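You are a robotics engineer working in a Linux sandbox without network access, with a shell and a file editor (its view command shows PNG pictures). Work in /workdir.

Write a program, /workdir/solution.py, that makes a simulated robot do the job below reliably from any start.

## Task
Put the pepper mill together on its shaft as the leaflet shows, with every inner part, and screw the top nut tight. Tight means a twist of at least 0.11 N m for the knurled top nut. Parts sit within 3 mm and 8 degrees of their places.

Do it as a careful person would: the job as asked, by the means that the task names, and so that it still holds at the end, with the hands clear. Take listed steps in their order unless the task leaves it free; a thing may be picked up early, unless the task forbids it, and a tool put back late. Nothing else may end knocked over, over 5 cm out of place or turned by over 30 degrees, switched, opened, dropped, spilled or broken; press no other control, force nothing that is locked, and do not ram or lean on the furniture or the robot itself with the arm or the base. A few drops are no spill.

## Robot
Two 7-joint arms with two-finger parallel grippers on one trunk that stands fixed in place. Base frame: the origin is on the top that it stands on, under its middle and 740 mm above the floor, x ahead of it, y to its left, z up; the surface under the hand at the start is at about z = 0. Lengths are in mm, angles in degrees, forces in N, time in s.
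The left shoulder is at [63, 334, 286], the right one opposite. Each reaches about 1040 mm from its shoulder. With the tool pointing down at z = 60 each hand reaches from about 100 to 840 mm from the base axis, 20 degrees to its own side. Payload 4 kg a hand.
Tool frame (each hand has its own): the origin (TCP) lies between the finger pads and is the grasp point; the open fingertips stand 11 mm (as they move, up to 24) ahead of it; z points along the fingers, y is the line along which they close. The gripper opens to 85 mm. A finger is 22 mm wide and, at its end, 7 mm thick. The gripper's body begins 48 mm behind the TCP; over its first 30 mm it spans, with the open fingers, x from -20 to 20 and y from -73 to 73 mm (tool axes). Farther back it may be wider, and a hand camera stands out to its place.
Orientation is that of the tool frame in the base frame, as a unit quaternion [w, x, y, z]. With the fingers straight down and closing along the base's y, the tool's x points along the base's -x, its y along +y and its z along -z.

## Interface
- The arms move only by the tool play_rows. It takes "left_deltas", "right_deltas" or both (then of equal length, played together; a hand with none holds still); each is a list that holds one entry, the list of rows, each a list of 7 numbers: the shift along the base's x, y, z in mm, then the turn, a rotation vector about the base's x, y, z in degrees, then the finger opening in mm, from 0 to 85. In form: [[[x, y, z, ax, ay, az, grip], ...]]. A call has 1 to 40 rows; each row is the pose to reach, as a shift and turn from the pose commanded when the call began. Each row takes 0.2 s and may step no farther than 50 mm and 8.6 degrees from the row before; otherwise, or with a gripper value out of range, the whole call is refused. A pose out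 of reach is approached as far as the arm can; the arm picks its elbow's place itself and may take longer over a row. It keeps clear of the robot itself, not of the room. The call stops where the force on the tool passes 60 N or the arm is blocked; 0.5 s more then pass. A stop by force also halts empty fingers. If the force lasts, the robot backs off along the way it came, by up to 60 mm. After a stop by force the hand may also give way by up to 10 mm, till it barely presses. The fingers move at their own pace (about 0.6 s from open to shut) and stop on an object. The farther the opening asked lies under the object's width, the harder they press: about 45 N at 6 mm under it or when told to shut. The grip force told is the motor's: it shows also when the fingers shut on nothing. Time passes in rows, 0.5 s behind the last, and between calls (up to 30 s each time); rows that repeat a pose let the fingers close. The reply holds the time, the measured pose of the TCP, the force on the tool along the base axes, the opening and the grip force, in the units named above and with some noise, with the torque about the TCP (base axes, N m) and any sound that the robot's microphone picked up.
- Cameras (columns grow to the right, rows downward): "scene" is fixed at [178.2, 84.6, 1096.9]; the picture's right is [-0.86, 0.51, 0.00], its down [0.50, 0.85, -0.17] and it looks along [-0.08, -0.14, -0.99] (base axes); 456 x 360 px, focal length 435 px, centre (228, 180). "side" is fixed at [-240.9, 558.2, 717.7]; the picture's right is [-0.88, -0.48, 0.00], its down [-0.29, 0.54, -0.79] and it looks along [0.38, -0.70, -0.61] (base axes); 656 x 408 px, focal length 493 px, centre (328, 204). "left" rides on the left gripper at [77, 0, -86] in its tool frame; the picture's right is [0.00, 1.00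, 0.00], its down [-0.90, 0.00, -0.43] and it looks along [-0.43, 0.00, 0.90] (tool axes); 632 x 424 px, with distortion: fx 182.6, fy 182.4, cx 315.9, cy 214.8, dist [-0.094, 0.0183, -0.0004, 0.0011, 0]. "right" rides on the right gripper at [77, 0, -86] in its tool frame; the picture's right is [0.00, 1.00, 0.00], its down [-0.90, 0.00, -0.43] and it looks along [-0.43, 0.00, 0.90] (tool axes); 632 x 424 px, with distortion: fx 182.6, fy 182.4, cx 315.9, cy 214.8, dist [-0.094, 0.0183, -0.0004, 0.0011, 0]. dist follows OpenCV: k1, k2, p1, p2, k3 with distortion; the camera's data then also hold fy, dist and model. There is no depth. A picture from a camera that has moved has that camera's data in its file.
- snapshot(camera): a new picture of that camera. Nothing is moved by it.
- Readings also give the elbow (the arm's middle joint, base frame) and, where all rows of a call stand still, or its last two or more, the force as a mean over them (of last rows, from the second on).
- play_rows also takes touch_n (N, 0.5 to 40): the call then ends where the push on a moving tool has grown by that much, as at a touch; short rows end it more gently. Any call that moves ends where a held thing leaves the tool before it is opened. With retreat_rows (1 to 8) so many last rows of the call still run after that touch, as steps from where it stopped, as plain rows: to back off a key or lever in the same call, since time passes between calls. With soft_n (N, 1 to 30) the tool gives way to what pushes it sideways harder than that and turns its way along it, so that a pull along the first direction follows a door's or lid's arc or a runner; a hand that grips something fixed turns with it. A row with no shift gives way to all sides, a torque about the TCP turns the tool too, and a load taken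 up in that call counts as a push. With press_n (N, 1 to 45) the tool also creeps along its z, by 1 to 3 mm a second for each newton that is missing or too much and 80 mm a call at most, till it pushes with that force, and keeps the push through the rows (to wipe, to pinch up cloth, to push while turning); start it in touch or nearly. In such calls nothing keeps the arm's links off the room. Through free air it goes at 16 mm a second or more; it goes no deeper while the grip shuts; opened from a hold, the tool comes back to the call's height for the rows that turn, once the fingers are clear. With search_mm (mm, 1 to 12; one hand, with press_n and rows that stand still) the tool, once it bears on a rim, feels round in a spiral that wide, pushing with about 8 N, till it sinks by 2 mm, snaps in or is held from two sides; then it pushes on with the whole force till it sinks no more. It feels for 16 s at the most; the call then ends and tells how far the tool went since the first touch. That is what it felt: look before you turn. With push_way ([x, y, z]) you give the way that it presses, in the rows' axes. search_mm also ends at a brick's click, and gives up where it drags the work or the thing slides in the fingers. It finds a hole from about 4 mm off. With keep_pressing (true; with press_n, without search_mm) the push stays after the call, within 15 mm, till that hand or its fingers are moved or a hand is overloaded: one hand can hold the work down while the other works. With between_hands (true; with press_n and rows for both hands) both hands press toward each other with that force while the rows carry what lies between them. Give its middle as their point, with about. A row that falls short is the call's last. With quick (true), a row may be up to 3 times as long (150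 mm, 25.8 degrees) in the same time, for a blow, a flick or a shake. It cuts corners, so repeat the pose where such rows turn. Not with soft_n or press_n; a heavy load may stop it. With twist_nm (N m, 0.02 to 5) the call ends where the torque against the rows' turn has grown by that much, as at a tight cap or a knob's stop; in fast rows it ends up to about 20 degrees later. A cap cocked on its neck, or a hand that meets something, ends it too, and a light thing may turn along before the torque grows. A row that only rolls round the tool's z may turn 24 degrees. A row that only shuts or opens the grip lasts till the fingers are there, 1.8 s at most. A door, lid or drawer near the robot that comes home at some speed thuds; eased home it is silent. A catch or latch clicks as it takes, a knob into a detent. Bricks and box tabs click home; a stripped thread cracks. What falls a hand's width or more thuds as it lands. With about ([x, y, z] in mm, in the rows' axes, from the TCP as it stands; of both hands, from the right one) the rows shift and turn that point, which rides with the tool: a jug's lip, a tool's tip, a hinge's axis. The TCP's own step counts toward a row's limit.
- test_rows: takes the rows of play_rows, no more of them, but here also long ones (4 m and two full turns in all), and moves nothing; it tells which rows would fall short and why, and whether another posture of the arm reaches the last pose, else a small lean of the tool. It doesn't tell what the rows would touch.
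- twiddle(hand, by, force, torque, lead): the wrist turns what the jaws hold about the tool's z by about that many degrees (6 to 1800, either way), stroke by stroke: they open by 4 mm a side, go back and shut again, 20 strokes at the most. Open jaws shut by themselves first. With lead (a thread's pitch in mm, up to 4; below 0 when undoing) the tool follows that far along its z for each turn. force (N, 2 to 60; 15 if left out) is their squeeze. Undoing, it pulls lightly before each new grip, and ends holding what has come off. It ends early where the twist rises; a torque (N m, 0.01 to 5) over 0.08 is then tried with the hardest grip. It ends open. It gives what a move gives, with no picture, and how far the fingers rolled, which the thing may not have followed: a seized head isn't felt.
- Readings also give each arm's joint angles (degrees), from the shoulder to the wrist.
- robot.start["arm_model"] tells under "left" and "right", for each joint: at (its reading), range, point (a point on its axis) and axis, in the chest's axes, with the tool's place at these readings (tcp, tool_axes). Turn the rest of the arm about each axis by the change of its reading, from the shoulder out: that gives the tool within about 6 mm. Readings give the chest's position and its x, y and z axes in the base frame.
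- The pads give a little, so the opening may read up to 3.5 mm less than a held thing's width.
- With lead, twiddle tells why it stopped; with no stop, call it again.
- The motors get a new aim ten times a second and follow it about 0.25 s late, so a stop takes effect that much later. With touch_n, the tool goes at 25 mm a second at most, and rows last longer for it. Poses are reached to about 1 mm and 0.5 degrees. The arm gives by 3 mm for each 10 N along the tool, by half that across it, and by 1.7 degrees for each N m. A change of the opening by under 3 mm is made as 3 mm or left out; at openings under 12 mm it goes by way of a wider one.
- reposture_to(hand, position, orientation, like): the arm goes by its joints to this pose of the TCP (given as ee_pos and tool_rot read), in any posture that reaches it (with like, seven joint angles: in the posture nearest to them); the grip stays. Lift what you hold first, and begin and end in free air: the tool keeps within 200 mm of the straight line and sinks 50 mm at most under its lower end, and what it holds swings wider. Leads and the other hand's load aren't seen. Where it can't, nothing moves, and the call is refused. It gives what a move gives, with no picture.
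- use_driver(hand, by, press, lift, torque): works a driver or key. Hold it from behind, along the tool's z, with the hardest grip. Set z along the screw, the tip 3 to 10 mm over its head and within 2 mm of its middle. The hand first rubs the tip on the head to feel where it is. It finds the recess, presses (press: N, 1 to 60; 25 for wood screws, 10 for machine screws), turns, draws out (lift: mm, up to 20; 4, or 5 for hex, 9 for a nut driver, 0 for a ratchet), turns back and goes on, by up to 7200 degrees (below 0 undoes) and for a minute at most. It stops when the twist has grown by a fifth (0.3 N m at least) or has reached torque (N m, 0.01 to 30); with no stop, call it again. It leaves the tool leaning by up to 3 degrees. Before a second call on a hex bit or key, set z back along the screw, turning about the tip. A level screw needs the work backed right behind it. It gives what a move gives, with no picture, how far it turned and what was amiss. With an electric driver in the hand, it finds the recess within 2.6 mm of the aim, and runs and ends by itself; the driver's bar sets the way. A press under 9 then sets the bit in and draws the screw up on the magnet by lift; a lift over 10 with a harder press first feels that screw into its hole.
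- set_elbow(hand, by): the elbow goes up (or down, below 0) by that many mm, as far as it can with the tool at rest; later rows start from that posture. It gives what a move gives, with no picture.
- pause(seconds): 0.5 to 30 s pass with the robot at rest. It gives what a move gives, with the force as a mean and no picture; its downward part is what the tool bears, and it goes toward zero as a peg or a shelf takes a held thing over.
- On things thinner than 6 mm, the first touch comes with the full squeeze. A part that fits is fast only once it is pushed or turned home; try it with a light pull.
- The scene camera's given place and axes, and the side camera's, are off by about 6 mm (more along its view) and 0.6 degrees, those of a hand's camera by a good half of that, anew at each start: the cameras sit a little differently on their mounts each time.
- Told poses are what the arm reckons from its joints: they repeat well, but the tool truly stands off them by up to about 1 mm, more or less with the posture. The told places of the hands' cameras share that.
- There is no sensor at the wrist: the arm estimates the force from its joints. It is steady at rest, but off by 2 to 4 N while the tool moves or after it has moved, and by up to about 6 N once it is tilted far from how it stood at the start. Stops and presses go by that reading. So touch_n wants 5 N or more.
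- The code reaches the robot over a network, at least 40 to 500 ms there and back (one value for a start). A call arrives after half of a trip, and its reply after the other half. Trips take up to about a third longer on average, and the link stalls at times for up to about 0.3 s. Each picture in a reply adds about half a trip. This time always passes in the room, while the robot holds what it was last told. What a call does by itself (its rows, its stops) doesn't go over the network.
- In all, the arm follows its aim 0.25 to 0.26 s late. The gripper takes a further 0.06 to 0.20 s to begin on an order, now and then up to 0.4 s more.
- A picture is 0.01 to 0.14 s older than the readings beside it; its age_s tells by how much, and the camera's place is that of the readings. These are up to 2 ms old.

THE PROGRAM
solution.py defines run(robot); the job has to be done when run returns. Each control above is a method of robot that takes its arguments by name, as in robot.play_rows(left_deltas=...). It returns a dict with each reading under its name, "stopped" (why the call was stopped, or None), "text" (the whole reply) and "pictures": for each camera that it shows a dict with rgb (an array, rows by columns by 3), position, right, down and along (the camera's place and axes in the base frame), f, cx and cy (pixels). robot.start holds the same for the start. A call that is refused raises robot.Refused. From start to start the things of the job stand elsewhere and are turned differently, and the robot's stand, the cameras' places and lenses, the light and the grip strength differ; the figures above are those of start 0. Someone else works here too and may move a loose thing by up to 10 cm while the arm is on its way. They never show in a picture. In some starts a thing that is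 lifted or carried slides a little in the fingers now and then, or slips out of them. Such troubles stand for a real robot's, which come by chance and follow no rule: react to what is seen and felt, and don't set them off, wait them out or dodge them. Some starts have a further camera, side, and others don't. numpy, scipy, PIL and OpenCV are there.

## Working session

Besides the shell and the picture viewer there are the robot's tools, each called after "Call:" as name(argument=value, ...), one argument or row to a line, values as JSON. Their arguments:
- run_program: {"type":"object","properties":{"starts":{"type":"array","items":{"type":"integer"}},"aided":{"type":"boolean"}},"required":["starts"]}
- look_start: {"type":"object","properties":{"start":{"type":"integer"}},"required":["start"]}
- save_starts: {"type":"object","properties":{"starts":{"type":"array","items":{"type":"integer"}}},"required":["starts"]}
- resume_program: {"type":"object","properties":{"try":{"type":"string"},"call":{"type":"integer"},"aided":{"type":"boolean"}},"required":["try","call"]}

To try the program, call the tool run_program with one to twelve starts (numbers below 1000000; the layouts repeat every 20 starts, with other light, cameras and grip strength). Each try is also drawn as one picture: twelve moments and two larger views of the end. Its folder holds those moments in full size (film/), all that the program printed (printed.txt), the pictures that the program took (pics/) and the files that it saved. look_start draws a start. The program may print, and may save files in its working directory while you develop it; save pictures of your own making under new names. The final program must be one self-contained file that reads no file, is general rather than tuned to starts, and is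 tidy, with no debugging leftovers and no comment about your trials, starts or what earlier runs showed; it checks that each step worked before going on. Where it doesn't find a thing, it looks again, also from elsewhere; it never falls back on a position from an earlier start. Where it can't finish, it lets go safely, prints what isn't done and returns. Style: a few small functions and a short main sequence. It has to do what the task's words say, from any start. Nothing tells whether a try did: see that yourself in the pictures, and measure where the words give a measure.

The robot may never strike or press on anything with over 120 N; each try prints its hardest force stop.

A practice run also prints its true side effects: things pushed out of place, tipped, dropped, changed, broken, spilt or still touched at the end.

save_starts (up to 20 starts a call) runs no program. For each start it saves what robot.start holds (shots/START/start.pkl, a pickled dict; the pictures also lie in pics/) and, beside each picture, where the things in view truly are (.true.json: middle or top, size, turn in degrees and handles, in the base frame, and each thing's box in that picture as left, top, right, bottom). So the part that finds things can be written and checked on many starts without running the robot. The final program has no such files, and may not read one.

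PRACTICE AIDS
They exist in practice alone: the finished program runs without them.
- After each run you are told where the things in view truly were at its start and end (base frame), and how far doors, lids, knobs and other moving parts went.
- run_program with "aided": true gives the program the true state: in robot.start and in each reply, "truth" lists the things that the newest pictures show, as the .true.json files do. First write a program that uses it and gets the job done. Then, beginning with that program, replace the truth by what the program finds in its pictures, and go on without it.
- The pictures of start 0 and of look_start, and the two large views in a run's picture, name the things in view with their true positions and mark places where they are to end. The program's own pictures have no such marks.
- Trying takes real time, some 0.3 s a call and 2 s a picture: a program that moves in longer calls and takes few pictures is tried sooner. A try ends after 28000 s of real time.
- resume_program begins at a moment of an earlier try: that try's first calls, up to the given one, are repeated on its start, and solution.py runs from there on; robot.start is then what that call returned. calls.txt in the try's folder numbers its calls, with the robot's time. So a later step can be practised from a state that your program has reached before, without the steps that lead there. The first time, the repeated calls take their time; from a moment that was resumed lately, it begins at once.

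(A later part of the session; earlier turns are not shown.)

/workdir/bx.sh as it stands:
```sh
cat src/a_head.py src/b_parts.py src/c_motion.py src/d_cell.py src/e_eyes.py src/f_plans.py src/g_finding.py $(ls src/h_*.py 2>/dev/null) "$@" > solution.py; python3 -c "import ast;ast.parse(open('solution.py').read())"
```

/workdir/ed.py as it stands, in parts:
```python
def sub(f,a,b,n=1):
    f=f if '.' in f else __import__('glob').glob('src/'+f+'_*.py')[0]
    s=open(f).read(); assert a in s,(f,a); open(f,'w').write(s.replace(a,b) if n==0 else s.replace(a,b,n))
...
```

```bash
cd /workdir && cat src/f_plans.py src/g_finding.py
```

```text
# ---------------------------------------------------------------- planning grips

Grip = namedtuple("Grip", "way load")


@lru_cache(None)
def hold(part, tilt=0, lean=0, goal=None, endwise=False):
    """The load with the band well between the pads, the fingers off the table, and little to fall when set down at goal."""
    width, low, high = part.ends if endwise else part.band
    turn, tip = attitude(0, lean).inv() * part.resting([0, 0], tilt, 90 * endwise).turn, fingertip(width) * UP
    across, deep = (grid.ravel() for grid in np.meshgrid(np.arange(-12.0, 13), np.arange(-6.0, 26, 0.25)))
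    axis = turn.apply(UP)
    origins = tip + np.c_[across, 0 * across, -deep] - axis * (low + high) / 2

    def over_table(pose):
        up = attitude(0, lean + pose - tilt).inv().apply(UP)
        return part.resting([0, 0], pose).origin[2] + (tip - origins) @ up - 11 * abs(up[0])

    line = origins[:, None] + np.outer(np.linspace(low, high, 15), axis) - tip
    cover = np.minimum(11 - np.abs(line[..., 0]), -line[..., 2]).clip(0, 3).mean(1)
    flaws = 5 * (3 - cover) + 0.7 * np.maximum(-over_table(goal or 0), 0) + 0.005 * (across ** 2 + deep ** 2)
    flaws += 99 * (over_table(tilt) < (0.99 if tilt or lean else low - 0.01))
    flaws += 99 * ((tip - origins) @ axis - 11 * abs(axis[0]) - 35 * max(axis[2], 0) < part.shoulder + 2)
    best = flaws.argmin()
    return Load(part, Place(origins[best], turn), width, goal, flaws[best]) if flaws[best] < 15 else None


def tool_paths(places, load, slant=False):
    """Ways of the tool from above to where its load is at these places, and the tool's turns."""
    tools = [place @ load.place.inverse() for place in places]
    tcps, turns = np.array([tool.origin for tool in tools]), Rotation.concatenate([tool.turn for tool in tools])
    back = -turns.apply(UP) if slant else UP
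    near = [tcps + distance * back for distance in (70, 40, 18, 0)]
    top = near[0] * FLAT + np.outer(np.maximum(TRAVEL_Z, tcps[:, 2] + 125), UP)
    return np.stack([top, (top + near[0]) / 2, *near], 1), turns


def grips(cell, part, place, arms, lean=0, side=1, goal=None, endwise=False):
    """The grips on a part with this lean, the best first; side tells which way its top points, and goal at what tilt it is to end."""
    tilt = round(place.tilt)
    load = hold(part, side * tilt, lean, goal and side * goal, endwise)
    if load is None:
        return []
    hand = hand_spheres(load.width)
    hand = hand[hand[:, 2] < -55]
    if (cylinder_gaps(load.place.inverse().at(hand[:, :3]), [(0, 0, *c) for c in part.cylinders]) < hand[:, 3] - 4).any():
        return []
    skews = YAWS if tilt % 180 == 0 else np.arange(-24, 25, 12) if goal == tilt else np.zeros(1)
    pivot = np.mean((part.ends if endwise else part.band)[1:]) * UP
    places = [part.resting([0, 0], side * tilt, place.heading + 90 - 90 * side + skew) for skew in skews]
    paths, turns = tool_paths([each.shifted((place.at(pivot) - each.at(pivot)) * FLAT) for each in places], load, slant=True)
    shape, skip = shape_of(load.width + 16, load), cell.group(part, place)
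    cost = 0.2 * abs(lean) + 3 * (lean < 0) + 0.6 * np.abs(skews) * bool(tilt % 180) + load.flaw + 0.2 * (goal or 0) * (goal != tilt and tilt < 120)
    return sorted((Grip(way, load) for arm in arms for way in arm.ways(paths, turns, shape, skip, cost)), key=lambda grip: grip.way.score)


def fitting_ways(arm, load, mill, sweep=0):
    """The ways down the shaft, from where the camera sees the mill, on which the wrist can turn clockwise by sweep."""
    turns = attitude(YAWS)
    over = mill - turns.apply(load.place.origin)
    low = over + load.part.seat * UP
    low[:, 2] = np.maximum(low[:, 2], LOWEST_OVER_SHAFT)
    paths = np.stack([over + (SHAFT_TOP + 35) * UP - turns.apply([30, 0, 0]), over + (SHAFT_TOP + 25) * UP, over + SHAFT_TOP * UP, low], 1)
    ways = arm.ways(paths, turns, shape_of(load.part.width + 12, load), arm.cell.stack)
    rolls = np.array([arm.side * way.last[6] for way in ways if way.score < 40])
    return [way for way in ways if all((np.abs(rolls - arm.side * way.last[6] - k) < 9).any() for k in range(0, sweep + 1, 15))]


def fitters(cell, mill):
    """The arms that can fit parts to a mill standing there."""
    return [arm for arm in cell.arms if all(fitting_ways(arm, hold(part), mill, STROKE) for part in (BODY, COLLAR))]


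def plan_tightening(cell, mill):
    """A way for one hand to the rim of the foot, and one for the other hand to the nut; or None."""
    rim = Load(FOOT, Place(np.array([9.0, 0, 23]), attitude(0, 64)).inverse(), 2 * FOOT.radius)
    paths, turns = tool_paths([FOOT.resting(mill, 0, yaw) for yaw in YAWS], rim, slant=True)
    ways = [way for arm in cell.arms for way in arm.ways(paths, turns, shape_of(74), PARTS)]
    for way in sorted(ways, key=lambda way: way.score)[:12]:
        way.arm.waiting = way.last
        turning = fitting_ways(way.arm.other, hold(NUT), mill, 270)
        way.arm.waiting = way.arm.rest
        if turning:
            return way, turning[0]


def workable(cell, mill):
    return bool(fitters(cell, mill) and plan_tightening(cell, mill))


def free_spots(cell, part):
    """Places in the open where a part can stand and be worked with, the handiest first."""
    spots = np.array([(x, y, 0.0) for x, y in product(np.arange(110, 341, 15), np.arange(-240, 241, 15))])
    obstacles = cell.obstacles(cell.stack if part is FOOT else [part])
    room = np.min([cylinder_gaps(spots + z * UP, obstacles) for z in (5, 85)], axis=0) - part.radius
    room = np.minimum(room, np.minimum(room_gaps(spots, cell.leaflet), cell.inland(spots)) - 60 - part.radius)
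    chance = 10 * cell.troubles * cell.random.random(len(spots))
    order = np.argsort(np.hypot(spots[:, 0] - 240, spots[:, 1]) - 3 * np.minimum(room, 55) + chance)
    chosen = []
    for spot in spots[order][room[order] > 18]:
        if len(chosen) < 12 and all(np.linalg.norm(spot - other) > 40 for other in chosen):
            chosen.append(spot)
    if part is FOOT:
        return sorted((spot for spot in chosen if workable(cell, spot)), key=lambda spot: -len(fitters(cell, spot)))
    arms = FOOT in cell.places and fitters(cell, cell.mill) or cell.arms
    return [spot for spot in chosen if any(grip.way.score < EASY - 5 for grip in grips(cell, part, part.resting(spot), arms))]


def shifting_grips(cell, part, place, choices):
    """The best grips of each choice (lean, side, goal, endwise), the best first."""
    places = [place, place @ Place(part.height * UP, attitude(0))] if part.reversible and place.tilt > 1 else [place]
    found = [grip for choice, each in product(choices, places) for grip in grips(cell, part, each, cell.arms, *choice)[:2]]
    return sorted(found, key=lambda grip: grip.way.score)


def turning_grips(cell, part, place):
    """The grips that turn a fallen part so far that it settles upright, or at least on its side if it is upside down."""
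    tilt, choices = round(place.tilt), []
    for side, lean in product((1, -1), (0, 15, 30, 50, 60, -15, -30, -40) if tilt else ()):
        goal = max(0, tilt - (lean + 40 if side > 0 else 60 - lean))
        if goal <= (90 if tilt > 120 else 0.73 * part.tipping):
            choices.append((lean, side, goal, False))
    return [grip for grip in shifting_grips(cell, part, place, choices) if grip.way.score < 1.4 * EASY]


def putting_way(arm, load, start, spots):
    """A way from the posture start to set the load down at one of the spots, where it can be turned further if need be; or None."""
    cell, part, shape = arm.cell, load.part, shape_of(load.width + 16, load)
    upright = abs(load.goal) < part.tipping
    crosswise = 8 * np.abs(np.cos(np.radians(YAWS))) * (not upright)
    for spot in spots:
        paths, turns = tool_paths([part.resting(spot, load.goal, yaw).shifted(12 * UP) for yaw in YAWS], load)
        for way in arm.ways(paths, turns, shape, cell.group(part, part.resting(spot)), crosswise, start)[:2]:
            place = (Place(way.path[-1], way.turn) @ load.place).shifted(-12 * UP)
            if way.score < EASY and (upright or turning_grips(cell, part, place)):
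                if arm.route(start, way.first, shape, arm.other.rest) is not None:
                    return way


def plan_shift(cell, part):
    """A grip with which a part can be brought into the open, and if possible turned toward upright."""
    place, spots = cell.places[part], free_spots(cell, part)
    tilt = round(place.tilt)
    plain = product((0, 15, -15, 30, -30, 45, -45, 60), (1, -1) if tilt % 180 else [1], [tilt], {False, tilt % 180 > 0 and part.height < 60})
    for grip in turning_grips(cell, part, place) + shifting_grips(cell, part, place, plain):
        if putting_way(grip.way.arm, grip.load, grip.way.first, spots):
            return grip
    raise Trouble(f"the {part.name} lies where no hand can take it")


# ---------------------------------------------------------------- finding things

# Outlooks of the left hand over the table (x, y, the camera's height, yaw); the right hand's are their mirror images.
OUTLOOKS = [(290, 60, 300, 180), (135, 30, 380, 0), (0, 140, 300, 60), (190, 190, 300, 270), (300, 310, 300, 105), (190, 440, 310, 150)]


def overlook(cell, xy, height, yaw=None, standoff=0.0, lean=0, arms=None):
    """A view from about this height, yaw and lean, with the camera standoff short of xy; None if no hand gets there."""
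    yaws, lifts = (grid.ravel() for grid in np.meshgrid(YAWS, [0, 15, 40, 80, 140]))
    turns = attitude(yaws, lean)
    tcps = np.r_[xy[:2], height] + np.outer(lifts, UP) + attitude(yaws).apply([standoff, 0, 0]) - turns.apply(CAMERA)
    cost = 0.3 * lifts + (0 if yaw is None else 0.25 * np.abs((yaws - yaw + 180) % 360 - 180))
    paths = np.stack([tcps * FLAT + np.outer(np.maximum(tcps[:, 2], TRAVEL_Z), UP), tcps], 1)
    ways = [way for arm in arms or ([cell.carrier] if cell.carrier else cell.arms)
            for way in arm.ways(paths, turns, shape_of(arm.opening if arm.load else 85, arm.load), cost=cost)]
    if ways:
        way = min(ways, key=lambda way: way.score)
        if attempt(way.arm.go, way, 85):
            if way.path[1, 2] < TRAVEL_Z:
                way.arm.reach(way.path[1], way.turn, hold=2)
            return way.arm.look()


def sweep(cell, arm):
    """An arm's views of its half of the table."""
    views = [overlook(cell, (x, arm.side * y), height, arm.side * yaw, arms=[arm]) for x, y, height, yaw in OUTLOOKS]
    return list(filter(None, views))


def find_leaflet(views):
    """The place of the middle of the leaflet's front edge, with x pointing away from the robot; or None."""
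    floor, best = floor_map(views), (0.6, None)
    offsets = np.stack(np.meshgrid(*[np.arange(-95, 96) * GRID_STEP] * 2, 0.0, indexing="ij"), -1)[:, :, 0]
    for heading in [*np.arange(-40, 41, 1.5), *np.arange(140, 221, 1.5)]:
        turn = Rotation.from_euler("z", heading, degrees=True)
        back, side, _ = np.moveaxis(offsets @ turn.as_matrix(), -1, 0)
        edge = np.where((back > 0) & (np.abs(side) < 210), 1, -1 - 2 * (back > 0)) * (np.abs(back) < 21) * (np.abs(side) < 270)
        fits = cv2.filter2D(floor, -1, np.float32(edge / np.abs(edge).sum()), borderType=cv2.BORDER_CONSTANT)
        fits *= (np.abs(GRID[..., 1]) < 280) & (GRID @ turn.apply([1, 0, 0]) > 60)
        if fits.max() > best[0]:
            best = fits.max(), Place(GRID.reshape(-1, 3)[fits.argmax()], turn)
    return best[1]


def find_edges(views):
    """The lines that bound the bare table."""
    bare = cv2.morphologyEx(np.uint8(floor_map(views) < -0.5), cv2.MORPH_OPEN, np.ones((5, 5)))
    count, labels, boxes, _ = cv2.connectedComponentsWithStats(bare)
    if count < 2:
        raise Trouble("the table is not in sight")
    return ConvexHull(GRID[labels == 1 + boxes[1:, 4].argmax(), :2]).equations


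def blobs(cell, views, slack):
    """The middles and radii of the things on the table that are not accounted for."""
    stuff = floor_map(views, 9, slack, cell.obstacles()) > 0.2
    points = GRID[stuff] + 9 * UP
    stuff[stuff] = (cell.inland(points) > 6 + slack) & ((room_gaps(points, cell.leaflet) > -5) | (np.abs(points[:, 1]) > 485))
    boxes = cv2.connectedComponentsWithStats(np.uint8(stuff))[2][1:, :4]
    found = [((GRID[row, column] + GRID[row + rows - 1, column + columns - 1]) / 2, max(rows, columns) * GRID_STEP / 2 - slack)
             for column, row, columns, rows in boxes]
    return [(middle, radius) for middle, radius in found if abs(middle[1]) < 485]


def judge(cell, views, part, place, reach, count=3):
    """The place near this one where a part fits the nearest views that show it, and the match; None if none does."""
    views = sorted((view for view in views if view.shows_well(part, place)), key=lambda view: view.rays(place.origin)[1])[:count]
    if not views:
        return place, None
    others = {other: cell.places[other] for other in (FOOT, BODY, HEAD) if other in cell.places and other not in cell.group(part, place)}
    others.update(cell.carried)
    found = match(views, cell.group(part, place), reach, others)
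    if reach > 3 and np.linalg.norm(found.shift) > 4 and found.quality > 0:
        return judge(cell, views, part, place.shifted(found.shift), 3, count)
    return place.shifted(found.shift), found


def best_pose(cell, groups, part, middle, reach, count):
    """The place and match of a part at its likeliest attitude around middle; each group of views is matched by itself."""
    def trial(tilt, heading):
        place = part.resting(middle, tilt, heading)
        found = [pair for views in groups if (pair := judge(cell, views, part, place, reach, count))[1]]
        if not found:
            return -np.inf, place, None
        origin, score, quality = (np.mean(column, axis=0) for column in zip(*[(at.origin, *fit[1:]) for at, fit in found]))
        return score * (1 + 0.02 * place.axis @ cell.trail.axis), Place(origin, place.turn), Match(None, score, quality)

    def best(attitudes):
        return max((trial(*angles) for angles in attitudes), key=lambda found: found[0])[1:]

    if part not in cell.fallen:
        return best([(0, 0)])
    place, found = best([(0, 0), *product(part.lying, range(0, 180, 30))] if part.reversible else
                        [(0, 0), (180, 0), *product(part.lying, range(0, 360, 30))])
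    for step in (12, 5, 2) if round(place.tilt) % 180 else ():
        middle, reach = part.middle(place), 2
        place, found = best([(round(place.tilt), place.heading + k * step) for k in (-1, 0, 1)])
    return place, found


def mouth(view, middle):
    """How wide the square hole opens in the upper face of the drive disc; its underside has the wider lead-in."""
    halves, spread = np.arange(2, 6.1, 0.1), np.linspace(-2.5, 2.5, 15)
    out, along = around(np.array([1.0, 0.0]), np.radians(np.arange(0, 360, 3) + np.array([[0], [90]])))[:, :, None, None]
    points = middle + DISC.height / 2 * UP + out * halves[:, None, None] + along * spread[:, None]
    light = view.colours(points.reshape(-1, len(spread), 3))[..., 2].mean(1).reshape(4, -1, len(halves))
    slopes = np.nan_to_num(np.abs(light[..., 4:] - light[..., :-4]))
    sides = slopes[:, (slopes ** 2).sum((0, 2)).argmax()]
    edges = sides[:, 1:-1] > np.maximum(sides[:, :-2], sides[:, 2:]).clip(0.05)
    return (edges * halves[3:-3]).max(1).sum() / 2


def examine(cell, part, place):
    """The place of a part that seems to be here, from two close views; None if it is not."""
    middle, size = part.middle(place), max(max(each.height, 2 * each.radius) for each in cell.missing)
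    height, lean = (max(size, 30) + 32, -30) if size < 60 and cell.missing == [part] else (size + 110, 0)
    places = dict(cell.places)
    cell.put(part, place)
    try:
        views = list(filter(None, (overlook(cell, middle, height, yaw, 27, lean) for yaw in (130, 230))))
    finally:
        cell.places = places
    place, found = best_pose(cell, [[view] for view in views], part, middle, 6, 1)
    if not found or found.quality < GOOD:
        return None
    if part is DISC and part in cell.fallen and round(place.tilt) != 90:
        widths = [mouth(view, part.middle(judge(cell, [view], part, place, 3)[0])) for view in views if view.shows_well(part, place)]
        return part.resting(part.middle(place), 180 * (max(widths, default=0) > 8.1))
    return place


def identify(cell, views, rough=False):
    """Gives the missing parts the places of the blobs that they fit best, with a closer look where in doubt."""
    slack, count = (9, 1) if rough else (0, 3)
    wanted, spots = cell.missing, blobs(cell, views, slack)
    scores, trials = np.zeros((len(wanted), len(spots))), {}
    for (i, part), (j, (middle, radius)) in product(enumerate(wanted), enumerate(spots)):
        if 0.4 * part.radius - slack < radius < part.radius + 0.6 * part.height + 8:
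            _, found = trials[i, j] = best_pose(cell, [views], part, middle, 6 + slack + abs(radius - part.radius), count)
            scores[i, j] = found.score if found and found.quality > FAIR else 0
    while scores.any():
        i, j = max(zip(*linear_sum_assignment(scores, maximize=True)), key=lambda pair: scores[pair])
        part, (place, found), scores[i, j] = wanted[i], trials[i, j], 0
        if not rough and (part in cell.fallen or found.quality < SURE):
            place = examine(cell, part, place)
        if place:
            cell.put(part, place)
            if place.tilt < 1:
                cell.fallen.discard(part)
            scores[i], scores[:, j] = 0, 0


def calibrate(cell, views):
    """How a camera sits on its mount, from where its views show the same parts."""
    marks = [part for part in (FOOT, RING, COLLAR, BUSH, DISC, HEAD, COLLET) if part in cell.places]
    tops = np.array([cell.places[part].origin + min(part.height, 18) * UP for part in marks]).reshape(-1, 3)

    def misses(x):
        for view in views:
            view.aim(x[:6])
        points = tops + np.c_[x[6:].reshape(-1, 2), np.zeros(len(marks))]
        errors = [view.pixels(points[k]) - pixel for view, k, pixel in sightings]
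        return np.r_[np.ravel(errors) / 0.15, x[:3] / 3, x[3:6] / 0.4, x[6:] / 10]

    x = np.zeros(6 + 2 * len(marks))
    for reach in (20, 3):
        sightings = []
        for view, (k, part) in product(views, enumerate(marks)):
            place, found = judge(cell, [view], part, cell.places[part].shifted([*x[6 + 2 * k:8 + 2 * k], 0]), reach)
            if found and found.quality > GOOD:
                sightings.append((view, k, view.pixels(place.origin + tops[k, 2] * UP)))
        x = least_squares(misses, x, loss="soft_l1").x
        misses(x)
    return x[:6]


def survey(cell):
    """Finds the leaflet and the parts, and calibrates the hands' cameras on the way."""
    for arm in cell.arms:
        arm.move(np.clip(arm.tcp, [-np.inf, -np.inf, 340], [380, np.inf, np.inf]))
    for arm in sorted(cell.arms, key=lambda arm: -arm.side * arm.tcp[1]):
        arm.park()
    leaflet = find_leaflet([cell.look("scene")])
    cell.leaflet = leaflet and leaflet.shifted(leaflet.turn.apply([-20, 0, 0]))
    halves = [sweep(cell, arm) for arm in cell.arms]
    views = halves[0] + halves[1]
    cell.leaflet = find_leaflet(views) or cell.leaflet
    if cell.leaflet is None:
        raise Trouble("the leaflet is not in sight")
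    cell.edges = find_edges(views)
    identify(cell, views, rough=True)
    for arm, half in zip(cell.arms, halves):
        arm.mount = calibrate(cell, half)
    cell.leaflet, cell.edges = find_leaflet(views) or cell.leaflet, find_edges(views)
    cell.places.clear()
    cell.surveyed = True
    identify(cell, views)


def follow(cell, part, view, reach):
    """Brings a part's place up to date; it must be about where it was."""
    was = cell.places[part].origin
    place, found = judge(cell, [view], part, cell.places[part], reach)
    if found and found.quality < FAIR:
        cell.forget(part)
        raise Trouble(f"the {part.name} is gone from its place")
    cell.put(part, place)
    if np.linalg.norm(place.origin - was) > 8:
        raise Trouble(f"the {part.name} has moved")


def search(cell):
    """Looks for the missing parts around where one was last seen, then farther, then all over the table."""
    trail = cell.trail.origin * FLAT
    for radius, count in ((50, 2), (190, 5), (None, 0)):
        if radius:
            spots = trail + around(np.array([radius, 0.0]), np.linspace(0, 2 * np.pi, count, False) + np.pi / 2)
            views = list(filter(None, (overlook(cell, spot, 310, standoff=20) for spot in spots)))
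        else:
            views = [view for arm in cell.arms for view in sweep(cell, arm)]
        for part in [part for part in cell.places if part not in cell.stack[1:]]:
            place, found = judge(cell, views, part, cell.places[part], 6)
            cell.put(part, place)
            if found and found.quality < FAIR:
                cell.forget(part)
        cell.fallen.update(cell.missing)
        identify(cell, views)
        if not cell.missing:
            cell.vain_searches = 0
            return
    cell.vain_searches += 1
    raise Trouble("not found: " + ", ".join(part.name for part in cell.missing))
```

```bash
cd /workdir && cat src/h_skills.py; cat x_dev.py; cat ed.py lg.sh sm.sh mkres.py
```

```text
# ---------------------------------------------------------------- taking and putting

def approach(cell, way, part, opening):
    """Brings the open fingers around a part, with an eye on it."""
    arm, planned = way.arm, cell.places[part].origin
    arm.go(way, opening)
    for stage, reach in ((way.path[0], 10), (way.path[2:4], 4)):
        arm.move(stage + cell.places[part].origin - planned, way.turn, hold=2)
        follow(cell, part, arm.look(), reach)
    path = way.path + cell.places[part].origin - planned
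    arm.settle(path[4], way.turn)
    if arm.reach(path[5], way.turn, step=5.0, hold=2, touch_n=10) and np.linalg.norm(arm.tcp - path[5]) > 2.5:
        raise Trouble(f"the fingers met something at the {part.name}")


def grasp(arm, width):
    """Shuts the fingers; returns whether there is a thing of that width between them."""
    arm.move(opening=max(0, width - 8), hold=4)
    return -4.5 < arm.read("grip_width") - width < 3


def find_in_fingers(arm, view, way, reach):
    """Brings the load's place in the fingers up to date, along one way."""
    shift = match([view], arm.cell.carried, reach, axes=[way], on_table=False).shift
    arm.load = arm.load._replace(place=arm.load.place.shifted(arm.turn.inv().apply(shift)))


def take(cell, grip):
    """Picks a part up."""
    way, load = grip
    arm, part = way.arm, load.part
    approach(cell, way, part, load.width + 16)
    cell.forget(part)
    if not grasp(arm, load.width):
        raise Trouble(f"the {part.name} is not between the fingers")
    arm.load = load
    if load.goal is None:
        find_in_fingers(arm, arm.look(), arm.turn.apply([1, 0, 0]), 4)
    arm.withdraw()


def put_down(cell, arm):
    """Sets the load on the table, in the open."""
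    part = arm.load.part
    arm.withdraw()
    way = putting_way(arm, arm.load, arm.joints, free_spots(cell, part))
    if way is None:
        raise Trouble(f"there is no room to set the {part.name} down")
    arm.go(way, arm.load.width + 16)
    arm.move(way.path[1:4], way.turn)
    if not any(arm.reach(way.path[5] - 25 * UP, way.turn, step=3.0, touch_n=6) and arm.tcp[2] < way.path[5, 2] + 2 for _ in range(3)):
        raise Trouble(f"the {part.name} did not get down to the table")
    if part in cell.fallen:
        cell.trail = arm.held
    else:
        cell.put(part, part.resting(part.middle(arm.held)))
    arm.let_go()
    arm.withdraw()


def lay_aside(cell, arm):
    """Marks the load to go back to the table and get a closer look."""
    arm.load = arm.load._replace(goal=arm.load.goal or 0)
    cell.fallen.add(arm.load.part)


# ---------------------------------------------------------------- fitting

POKES = np.vstack([np.zeros(3), *(around(np.array([radius, 0.0]), np.linspace(0, 2 * np.pi, count, False))
                                  for radius, count in ((1.3, 5), (2.5, 8)))])


def roll(arm, angle, spin, force):
    """Turns the hand clockwise about the shaft while it presses down."""
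    pivot = (arm.held.origin - arm.tcp) * FLAT if arm.load else np.zeros(3)
    arm.reach(None, arm.turn * Rotation.from_euler("z", angle, degrees=True), spin=spin, press_n=force, about=pivot.tolist())


def over_shaft(arm, place, height, turn):
    """Where the TCP is when a thing at this place in the fingers is on the shaft's axis at this height."""
    tcp = arm.cell.mill + height * UP - turn.apply(place.origin)
    return np.r_[tcp[:2], max(tcp[2], LOWEST_OVER_SHAFT)]


def view_mill(cell, way, opening):
    """Takes a hand to where it sees the mill, and brings the places of the mill and of the load up to date."""
    arm = way.arm
    arm.go(way, opening)
    arm.move(way.path[0], way.turn, hold=2)
    view, cell.jaws = arm.look(), way.turn.apply([0, 1, 0])
    if arm.load:
        find_in_fingers(arm, view, UP, 6)
    follow(cell, FOOT, view, 6)
    return view


def sink(arm):
    """Lowers the load till it touches something; returns whether it got as far as the hand can take it."""
    part, place = arm.load[:2]
    low = over_shaft(arm, place, part.seat - 6, arm.turn)[2]
    touched = arm.reach(np.r_[arm.tcp[:2], low], step=3.0, touch_n=6)
    return not touched or arm.held.origin[2] < part.seat + part.proud


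def find_square(arm):
    """Turns the load on the top of the shaft's square till its hole goes over it."""
    for _ in range(6):
        roll(arm, 20, 3.0, 7)
        if arm.held.origin[2] < SQUARE_TOP - 6:
            return sink(arm)


def thread(arm, turn):
    """Feels the load onto the shaft and down it; returns whether it went."""
    part, place = arm.load[:2]
    height = SHAFT_TOP
    arm.move(over_shaft(arm, place, height + 25, turn), turn)
    for poke in POKES:
        arm.settle(over_shaft(arm, place, height + 4, turn) + poke, turn)
        if sink(arm) or part.square and abs(arm.held.origin[2] - SQUARE_TOP) < 4.5 and find_square(arm):
            return True
        height = min(arm.held.origin[2], SHAFT_TOP)
        arm.move(arm.tcp + 4 * UP, turn)


def start_nut(arm):
    """Screws the nut on by a good turn, pressing lightly so that the foot stays."""
    tcp, turn = np.r_[arm.held.origin[:2], arm.tcp[2]], arm.turn
    for stroke in range(3):
        if stroke:
            arm.let_go()
            arm.move(tcp, turn, spin=8.0)
            grasp(arm, NUT.width)
        roll(arm, STROKE, 8.0, 8)


def fit(cell, arm):
    """Puts the load on the shaft."""
    part = arm.load.part
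    ways = fitting_ways(arm, arm.load, cell.mill, STROKE if part.square or part is NUT else 0)
    if not ways:
        return lay_aside(cell, arm)
    view_mill(cell, ways[0], part.width + 12)
    try:
        if not thread(arm, ways[0].turn):
            return lay_aside(cell, arm)
    except Trouble:
        if arm.load:
            raise
    cell.stack_up(part)
    if part is NUT and arm.load:
        start_nut(arm)
    arm.let_go()


def feel_height(arm, part, turn):
    """Presses a part home with the fingertips; returns the height of its bottom."""
    opening, force = part.press
    under_tips = Place((fingertip(opening) + part.height) * UP, None)
    arm.move(over_shaft(arm, under_tips, SHAFT_TOP + 5, turn), turn, opening, hold=3)
    low = over_shaft(arm, under_tips, part.seat - 6, turn)
    if arm.reach(low, turn, step=4.0, touch_n=6) and force:
        arm.reach(hold=10, press_n=force)
        arm.move(arm.tcp + 4 * UP, turn, hold=2)
        arm.reach(low, turn, step=2.0, touch_n=6)
    height = arm.tool.at(under_tips.origin)[2]
    arm.move(arm.tcp + 6 * UP, turn)
    return height


def see_height(cell, part, view):
    """The height at which a view shows the last part of the stack on the shaft; far below the table if it does not."""
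    def score(height):
        things = {**cell.group(FOOT, cell.places[FOOT]), part: cell.places[FOOT].shifted(height * UP)}
        return match([view], things, 2).score
    return max([-999, *np.arange(part.seat, SHAFT_TOP, 4)], key=score)


def check_seat(cell):
    """Makes sure that the last part is in its place, and takes hold of it again if it hangs above.

    The fingers press crosswise to the way they held it, which levels a part that has cocked.
    """
    part = cell.stack[-1]
    ways = [way for arm in cell.arms for way in fitting_ways(arm, hold(part), cell.mill)]
    if not ways:
        raise Trouble("the mill is out of reach")
    way = min(ways, key=lambda way: way.score + 15 * bool(part.press) * abs(way.turn.apply([0, 1, 0]) @ cell.jaws))
    view = view_mill(cell, way, part.width + 12)
    height = feel_height(way.arm, part, way.turn) if part.press else see_height(cell, part, view)
    if height < part.seat - 4:
        cell.unstack()
        raise Trouble(f"the {part.name} is not on the shaft")
    if height < max(part.seat + 3, 90):
        cell.seated = part
    elif part is not BUSH:
        way.arm.move(over_shaft(way.arm, hold(part).place, height + 25, way.turn), way.turn, part.width + 12, hold=3)
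        way.arm.move(over_shaft(way.arm, hold(part).place, height, way.turn), way.turn, step=5.0, touch_n=10)
        if grasp(way.arm, part.width):
            cell.unstack()
            way.arm.load = hold(part)


def screw_down(cell, way):
    """Turns the nut till the twist stops it twice running."""
    arm, stops = way.arm, 0
    view_mill(cell, way, NUT.width + 12)
    arm.move(way.path[1], way.turn)
    arm.settle(cell.mill + 182.5 * UP, way.turn)
    if not grasp(arm, NUT.width):
        cell.unstack()
        raise Trouble("the top nut is not on the shaft")
    arm.let_go()
    for _ in range(10):
        arm.settle(cell.mill + max(arm.tcp[2], 178) * UP, arm.turn)
        stopped = cell.call("twiddle", hand=arm.name, by=90 if stops else 1080, force=15, lead=1, torque=0.2 + 0.05 * stops)
        stops = stops + 1 if stopped and "twist" in stopped else 0
        if stops == 2:
            arm.move(arm.tcp + 30 * UP)
            cell.tight = abs(feel_height(arm, NUT, arm.turn) - NUT.seat) < 2.5
            return


def tighten(cell):
    """One hand holds the foot while the other screws the nut tight."""
    ways = plan_tightening(cell, cell.mill)
    if not ways:
        raise Trouble("there is no room to hold the foot")
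    holder, turner = (way.arm for way in ways)
    approach(cell, ways[0], FOOT, 74)
    if not grasp(holder, 2 * FOOT.radius):
        raise Trouble("the foot is not between the fingers")
    holder.parked = True
    try:
        screw_down(cell, ways[1])
    finally:
        holder.parked = False
        turner.park()
    holder.park()


# ---------------------------------------------------------------- the job

def next_grip(cell):
    """The grip on the next part, to fit it or to bring it into the open first; or on the foot, if that stands badly."""
    part, mill = PARTS[len(cell.stack)], cell.mill
    if cell.places[FOOT].tilt > 1 or not (workable(cell, mill) if part is CONE else fitters(cell, mill)):
        return plan_shift(cell, FOOT)
    direct = [] if cell.places[part].tilt > 1 else grips(cell, part, cell.places[part], fitters(cell, mill))
    return direct[0] if direct and direct[0].way.score < EASY else plan_shift(cell, part)


def advance(cell):
    """Takes the step that is due."""
    arm = cell.carrier
    if not cell.surveyed:
        survey(cell)
    elif cell.missing:
        search(cell)
    elif arm:
        (fit if arm.load.goal is None else put_down)(cell, arm)
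    elif cell.stack == PARTS:
        tighten(cell)
    elif cell.seated is not cell.stack[-1]:
        check_seat(cell)
    else:
        take(cell, next_grip(cell))


def give_up(cell):
    """Sets down what is held, takes the hands away and tells what is not done."""
    for arm in cell.arms:
        if arm.load:
            lay_aside(cell, arm)
            attempt(put_down, cell, arm)
        attempt(arm.park)
    left = PARTS[PARTS.index(cell.seated) + 1:-1]
    print("Not done:", ", ".join([f"fitting the {part.name}" for part in left] + ["screwing the top nut tight"]))


def run(robot):
    cell, steps, troubles = Cell(robot), Counter(), Counter()
    while not cell.tight and steps[cell.seated] < 30 and cell.vain_searches < 3:
        stage = cell.seated
        cell.troubles = troubles[stage]
        steps[stage] += 1
        troubles[stage] += not attempt(advance, cell)
    if cell.tight:
        print("The mill is together and its top nut is tight.")
    else:
        give_up(cell)
# ---- development hooks: log against the truth, save views
import pickle,time,sys
np.set_printoptions(suppress=True,precision=1,linewidth=200)
TRUE={}; LOG=open('log.txt','w',buffering=1); CELL=[None]; COUNT=[0]
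def log(*a): print('%6.1f c%d'%(CELL[0].state['t'],COUNT[0]),*a,file=LOG)
def short(p): return p.name.split()[-1]
def note_truth(cell):
    for t in cell.state.get('truth') or []:
        for part in PARTS:
            if t['name'].split()[-1]==short(part) and (abs(t['centre'][1])<480 or t['name'] in('pepper mill '+short(part),part.name)): TRUE[part]=dict(t,t=cell.state['t'])
def tr(part):
    t=TRUE.get(part)
    return '' if not t else f"[{short(part)} true {np.array(t['centre'])} z{t['foot_top_z'][0]:.0f} tilt {t['tilt']:.0f} yaw {t['yaw']:.0f}{'' if t['t']==CELL[0].state['t'] else ' old'}]"
_call=Cell.call
def call(self,control,**k):
    CELL[0]=self; COUNT[0]+=1
    try:
        r=_call(self,control,**k)
        if control!='play_rows' and control!='snapshot' or r and 'as much as' not in r:
            log('  >',control,[l.split('; the commanded')[0][:150] for l in self.state['text'].split('\n') if not l.startswith(('t:','left_','right_','chest','left joints','right joints','taken'))])
        return r
    finally:
        if control=='snapshot': note_truth(self)
        snd=[l for l in self.state.get('text','').split('\n') if 'sound' in l.lower() or 'heard' in l.lower()]
        if snd: log('  sound',snd)
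Cell.call=call
_look=Cell.look
def look(self,camera,mount=np.zeros(6)):
    v=_look(self,camera,mount); f=sys._getframe(1); names=[]
    while f and len(names)<4: names.append(f.f_code.co_name); f=f.f_back
    tag=[n for n in names if n not in('look','overlook','<genexpr>','<listcomp>','wrapped')]+['x']
    a=self.carrier; P=lambda pl:(pl.origin,pl.turn.as_quat()); pic=dict(v.picture); pic['rgb']=cv2.imencode('.png',pic['rgb'])[1]
    pickle.dump(dict(picture=pic,blockers=v.blockers,mount=mount,camera=camera,truth=self.state.get('truth'),places={p.name:P(q) for p,q in self.places.items()},
        stack=len(self.stack),held=a and (a.load.part.name,P(a.held),P(a.tool)),leaflet=self.leaflet and P(self.leaflet),state={k:v for k,v in self.state.items() if k.startswith(('left_','right_'))}),
        open('v%04d_%s.pkl'%(self.state['t'],tag[0]),'wb'))
    return v
Cell.look=look
def wrap(name,after,before=None):
    f=globals()[name]
    def wrapped(*a,**k):
        b=before and before(*a,**k)
        try: r=f(*a,**k)
        except Trouble as e:
            if not getattr(e,'seen',0): log('TROUBLE in',name,':',str(e)[:200]); e.seen=1
            raise
        after(r,b,*a,**k); return r
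    globals()[name]=wrapped
def err(part,place): return (part.middle(place)-TRUE[part]['centre'])[:2] if part in TRUE else '?'
LAST=[None]
_match=match
def match(*a,**k): LAST[0]=r=_match(*a,**k); return r
wrap('calibrate',lambda r,b,c,v:log('mount',np.round(r,2).tolist(),len(v)))
wrap('survey',lambda r,b,c:log('surveyed',{short(p):err(p,q).round(1).tolist() if p in TRUE else q.origin[:2].round().tolist() for p,q in c.places.items()},'missing',[p.name for p in c.missing],'leaflet',c.leaflet.origin))
wrap('examine',lambda r,b,c,p,q:log('examine',short(p),q.origin,'tilt %.0f'%q.tilt,'->',r and (p.middle(r),round(r.tilt),round(np.degrees(np.arctan2(*r.turn.apply(UP)[1::-1])))),'q %.2f'%LAST[0].quality,tr(p)))
wrap('follow',lambda r,b,c,p,v,reach:log('  follow',short(p),'moved',(c.places[p].origin-b)[:2],'err',err(p,c.places[p]),'q %.2f'%LAST[0].quality if LAST[0] else 'unseen'),lambda c,p,v,reach:(LAST.__setitem__(0,None),c.places[p].origin)[1])
wrap('search',lambda r,b,c:log('found',[(short(p),round(c.places[p].tilt),tr(p)) for p in b if p in c.places]),lambda c:(log('search',[p.name for p in c.missing],c.trail.origin),c.missing)[1])
def true_in_hand(arm):
    part=arm.load.part
    return arm.turn.inv().apply(np.array(TRUE[part]['centre'])-part.middle(arm.held)) if part in TRUE else '?'
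def b_take(c,g): log('take',short(g.load.part),g.way.arm.name,'score %.0f'%g.way.score,'lean %.0f'%(180-Place(0,g.way.turn).tilt),'at',c.places[g.load.part].origin,'tilt %.0f'%c.places[g.load.part].tilt,'-> fit' if g.load.goal is None else '-> put %d flaw %.1f'%(g.load.goal,g.load.flaw))
wrap('take',lambda r,b,c,g:g.load.goal is not None or log('  taken; offset',g.way.arm.load.place.origin-g.load.place.origin),b_take)
wrap('grasp',lambda r,b,a,w:log('  grasp',w,'reads',a.read('grip_width'),a.read('grip_force'),r))
wrap('put_down',lambda r,b,c,a:log('put down',short(b),c.places[b].origin if b in c.places else c.trail.origin),lambda c,a:a.load.part)
wrap('lay_aside',lambda r,b,c,a:log("LAY ASIDE"))
wrap('view_mill',lambda r,b,c,w,o:w.arm.load and log('  in hand: slid %.1f'%(w.arm.load.place.origin-b)[2],'true-believed',true_in_hand(w.arm),tr(w.arm.load.part)),lambda c,w,o:w.arm.load and w.arm.load.place.origin)
wrap('sink',lambda r,b,a:log('  sink',short(a.load.part),(a.held.origin-a.cell.mill).round(1),a.read('wrist_force'),r))
wrap('find_square',lambda r,b,a:log('  square',r,'turned %.0f'%np.degrees((a.turn*b.inv()).magnitude())),lambda a:a.turn)
wrap('feel_height',lambda r,b,a,p,t:log('  felt',short(p),'%.1f'%r,'seat',p.seat))
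wrap('see_height',lambda r,b,c,p,v:log('  seen',short(p),r,'seat',p.seat))
wrap('check_seat',lambda r,b,c:log('checked',short(c.seated),tr(b),tr(FOOT)),lambda c:c.stack[-1])
wrap('tighten',lambda r,b,c:log('tight',c.tight))
def checkpoint(c):
    N=lambda p:PARTS.index(p); P=lambda pl:pl and (pl.origin,pl.turn.as_quat())
    L=lambda l:l and (N(l.part),P(l.place),*l[2:])
    d=dict(model=c.state['arm_model'],leaflet=P(c.leaflet),edges=c.edges,places={N(p):P(q) for p,q in c.places.items()},stack=len(c.stack),seated=N(c.seated),jaws=c.jaws,surveyed=c.surveyed,
        fallen=[N(p) for p in c.fallen],trail=P(c.trail),random=c.random.bit_generator.state,arms=[(a.opening,L(a.load),a.mount,a.parked,a.came) for a in c.arms])
    CK[COUNT[0]]=d; pickle.dump(CK,open('ck.pkl','wb'))
CK={}
wrap('advance',lambda *a:0,checkpoint)
wrap('mouth',lambda r,b,v,m:log('  mouth %.1f'%r))
_run=run
def run(robot):
    try: _run(robot)
    finally:
        c=CELL[0]; log('END cpu %.0f'%time.process_time())
        try:
            c.call('snapshot',camera='scene')
            for p in PARTS: log(tr(p))
        except Exception as e: log(e)
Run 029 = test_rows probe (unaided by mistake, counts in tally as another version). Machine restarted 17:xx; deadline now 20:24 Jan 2
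POLE leans back: x=-0.265(z-90), r15. Robot's own check needs ~+22mm at arm bases.
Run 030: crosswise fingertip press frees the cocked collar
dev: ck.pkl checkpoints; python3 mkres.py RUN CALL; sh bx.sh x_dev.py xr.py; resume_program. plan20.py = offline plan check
def sub(f,a,b,n=1):
    f=f if '.' in f else __import__('glob').glob('src/'+f+'_*.py')[0]
    s=open(f).read(); assert a in s,(f,a); open(f,'w').write(s.replace(a,b) if n==0 else s.replace(a,b,n))
def cut(f,a,b,new):
    f=__import__('glob').glob('src/'+f+'_*.py')[0]; s=open(f).read(); i=s.index(a); j=s.index(b,i) if b else len(s); open(f,'w').write(s[:i]+new+s[j:])
# sh lg.sh run start [from] [to]
awk -v a=${3:-0} -v b=${4:-99999} '$1+0>=a && $1+0<=b' runs/$1_start$2/log.txt | grep -v "reposture\|changed by as much" | cut -c1-${W:-200} | uniq -f2
# compact summary of a log
grep -E " take | examine | search |DROP| T | TT |RESULT|GIVE|grasp|TROUBLE|END|LAY" runs/$1/log.txt | sed -E 's/^ *([0-9]+)\.[0-9] c[0-9]+ +/\1 /; s/ +/ /g; s/score /s/; s/ at \[[^]]*\]//; s/true //; s/ True//; s/[0-9]+ grasp [0-9]+ reads/|/; s/array//; s/(examine [a-z]+) \[[^]]*\]/\1/; s/\.0?([] ,])/\1/g; s/^[0-9]+ T .*//;s/search \[[^]]*\]/search/; s/(\[ ?-?[0-9]+)\.[0-9]/\1/g' | awk '/^\|/{printf " %s",$0;next}{printf "\n%s",$0}' | cut -c1-170 | grep -v "^[0-9]* *$"
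# python3 mkres.py RUN CALL -> xr.py (restores the cell at that checkpoint); then sh bx.sh x_dev.py xr.py
import pickle,sys,base64
CK=pickle.load(open(f'runs/{sys.argv[1]}/ck.pkl','rb')); k=max(c for c in CK if c<=int(sys.argv[2])); print('resume at call',k)
open('xr.py','w').write('D=pickle.loads(__import__("base64").b64decode(%r))\n'%base64.b64encode(pickle.dumps(CK[k]))+'''
_init=Cell.__init__
def init(c,robot):
    robot.start['arm_model']=D['model']; _init(c,robot); CELL[0]=c
    P=lambda p:p and Place(p[0],Rotation.from_quat(p[1]))
    c.leaflet,c.edges,c.jaws,c.surveyed,c.trail=P(D['leaflet']),D['edges'],D['jaws'],D['surveyed'],P(D['trail'])
    c.places={PARTS[i]:P(p) for i,p in D['places'].items()}; c.stack=PARTS[:D['stack']]; c.seated=PARTS[D['seated']]; c.fallen={PARTS[i] for i in D['fallen']}
    c.random.bit_generator.state=D['random']
    for a,(op,l,m,pk,came) in zip(c.arms,D['arms']): a.opening,a.load,a.mount,a.parked,a.came=op,l and Load(PARTS[l[0]],P(l[1]),*l[2:]),m,pk,came
Cell.__init__=init
''')
```

```bash
cd /workdir && python3 - <<'E'
from ed import *
sub('g','''    """How wide the square hole opens in the upper face of the drive disc; its underside has the wider lead-in."""''','''    """Half the width to which the square hole opens in the upper face of the drive disc; its underside has the wider lead-in."""''')
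sub('g',"return (edges * halves[3:-3]).max(1).sum() / 2","return np.sort((edges * halves[3:-3]).max(1))[-2]")
sub('g',"max(widths, default=0) > 8.1","max(widths, default=0) > 4.15")
E
sh bx.sh x_dev.py; wc solution.py; df -h /workdir | tail -1; du -sh runs
```

```text
 1544  9716 79297 solution.py
/dev/vda        252G  3.0G   79G   4% /
1.5G	runs
```

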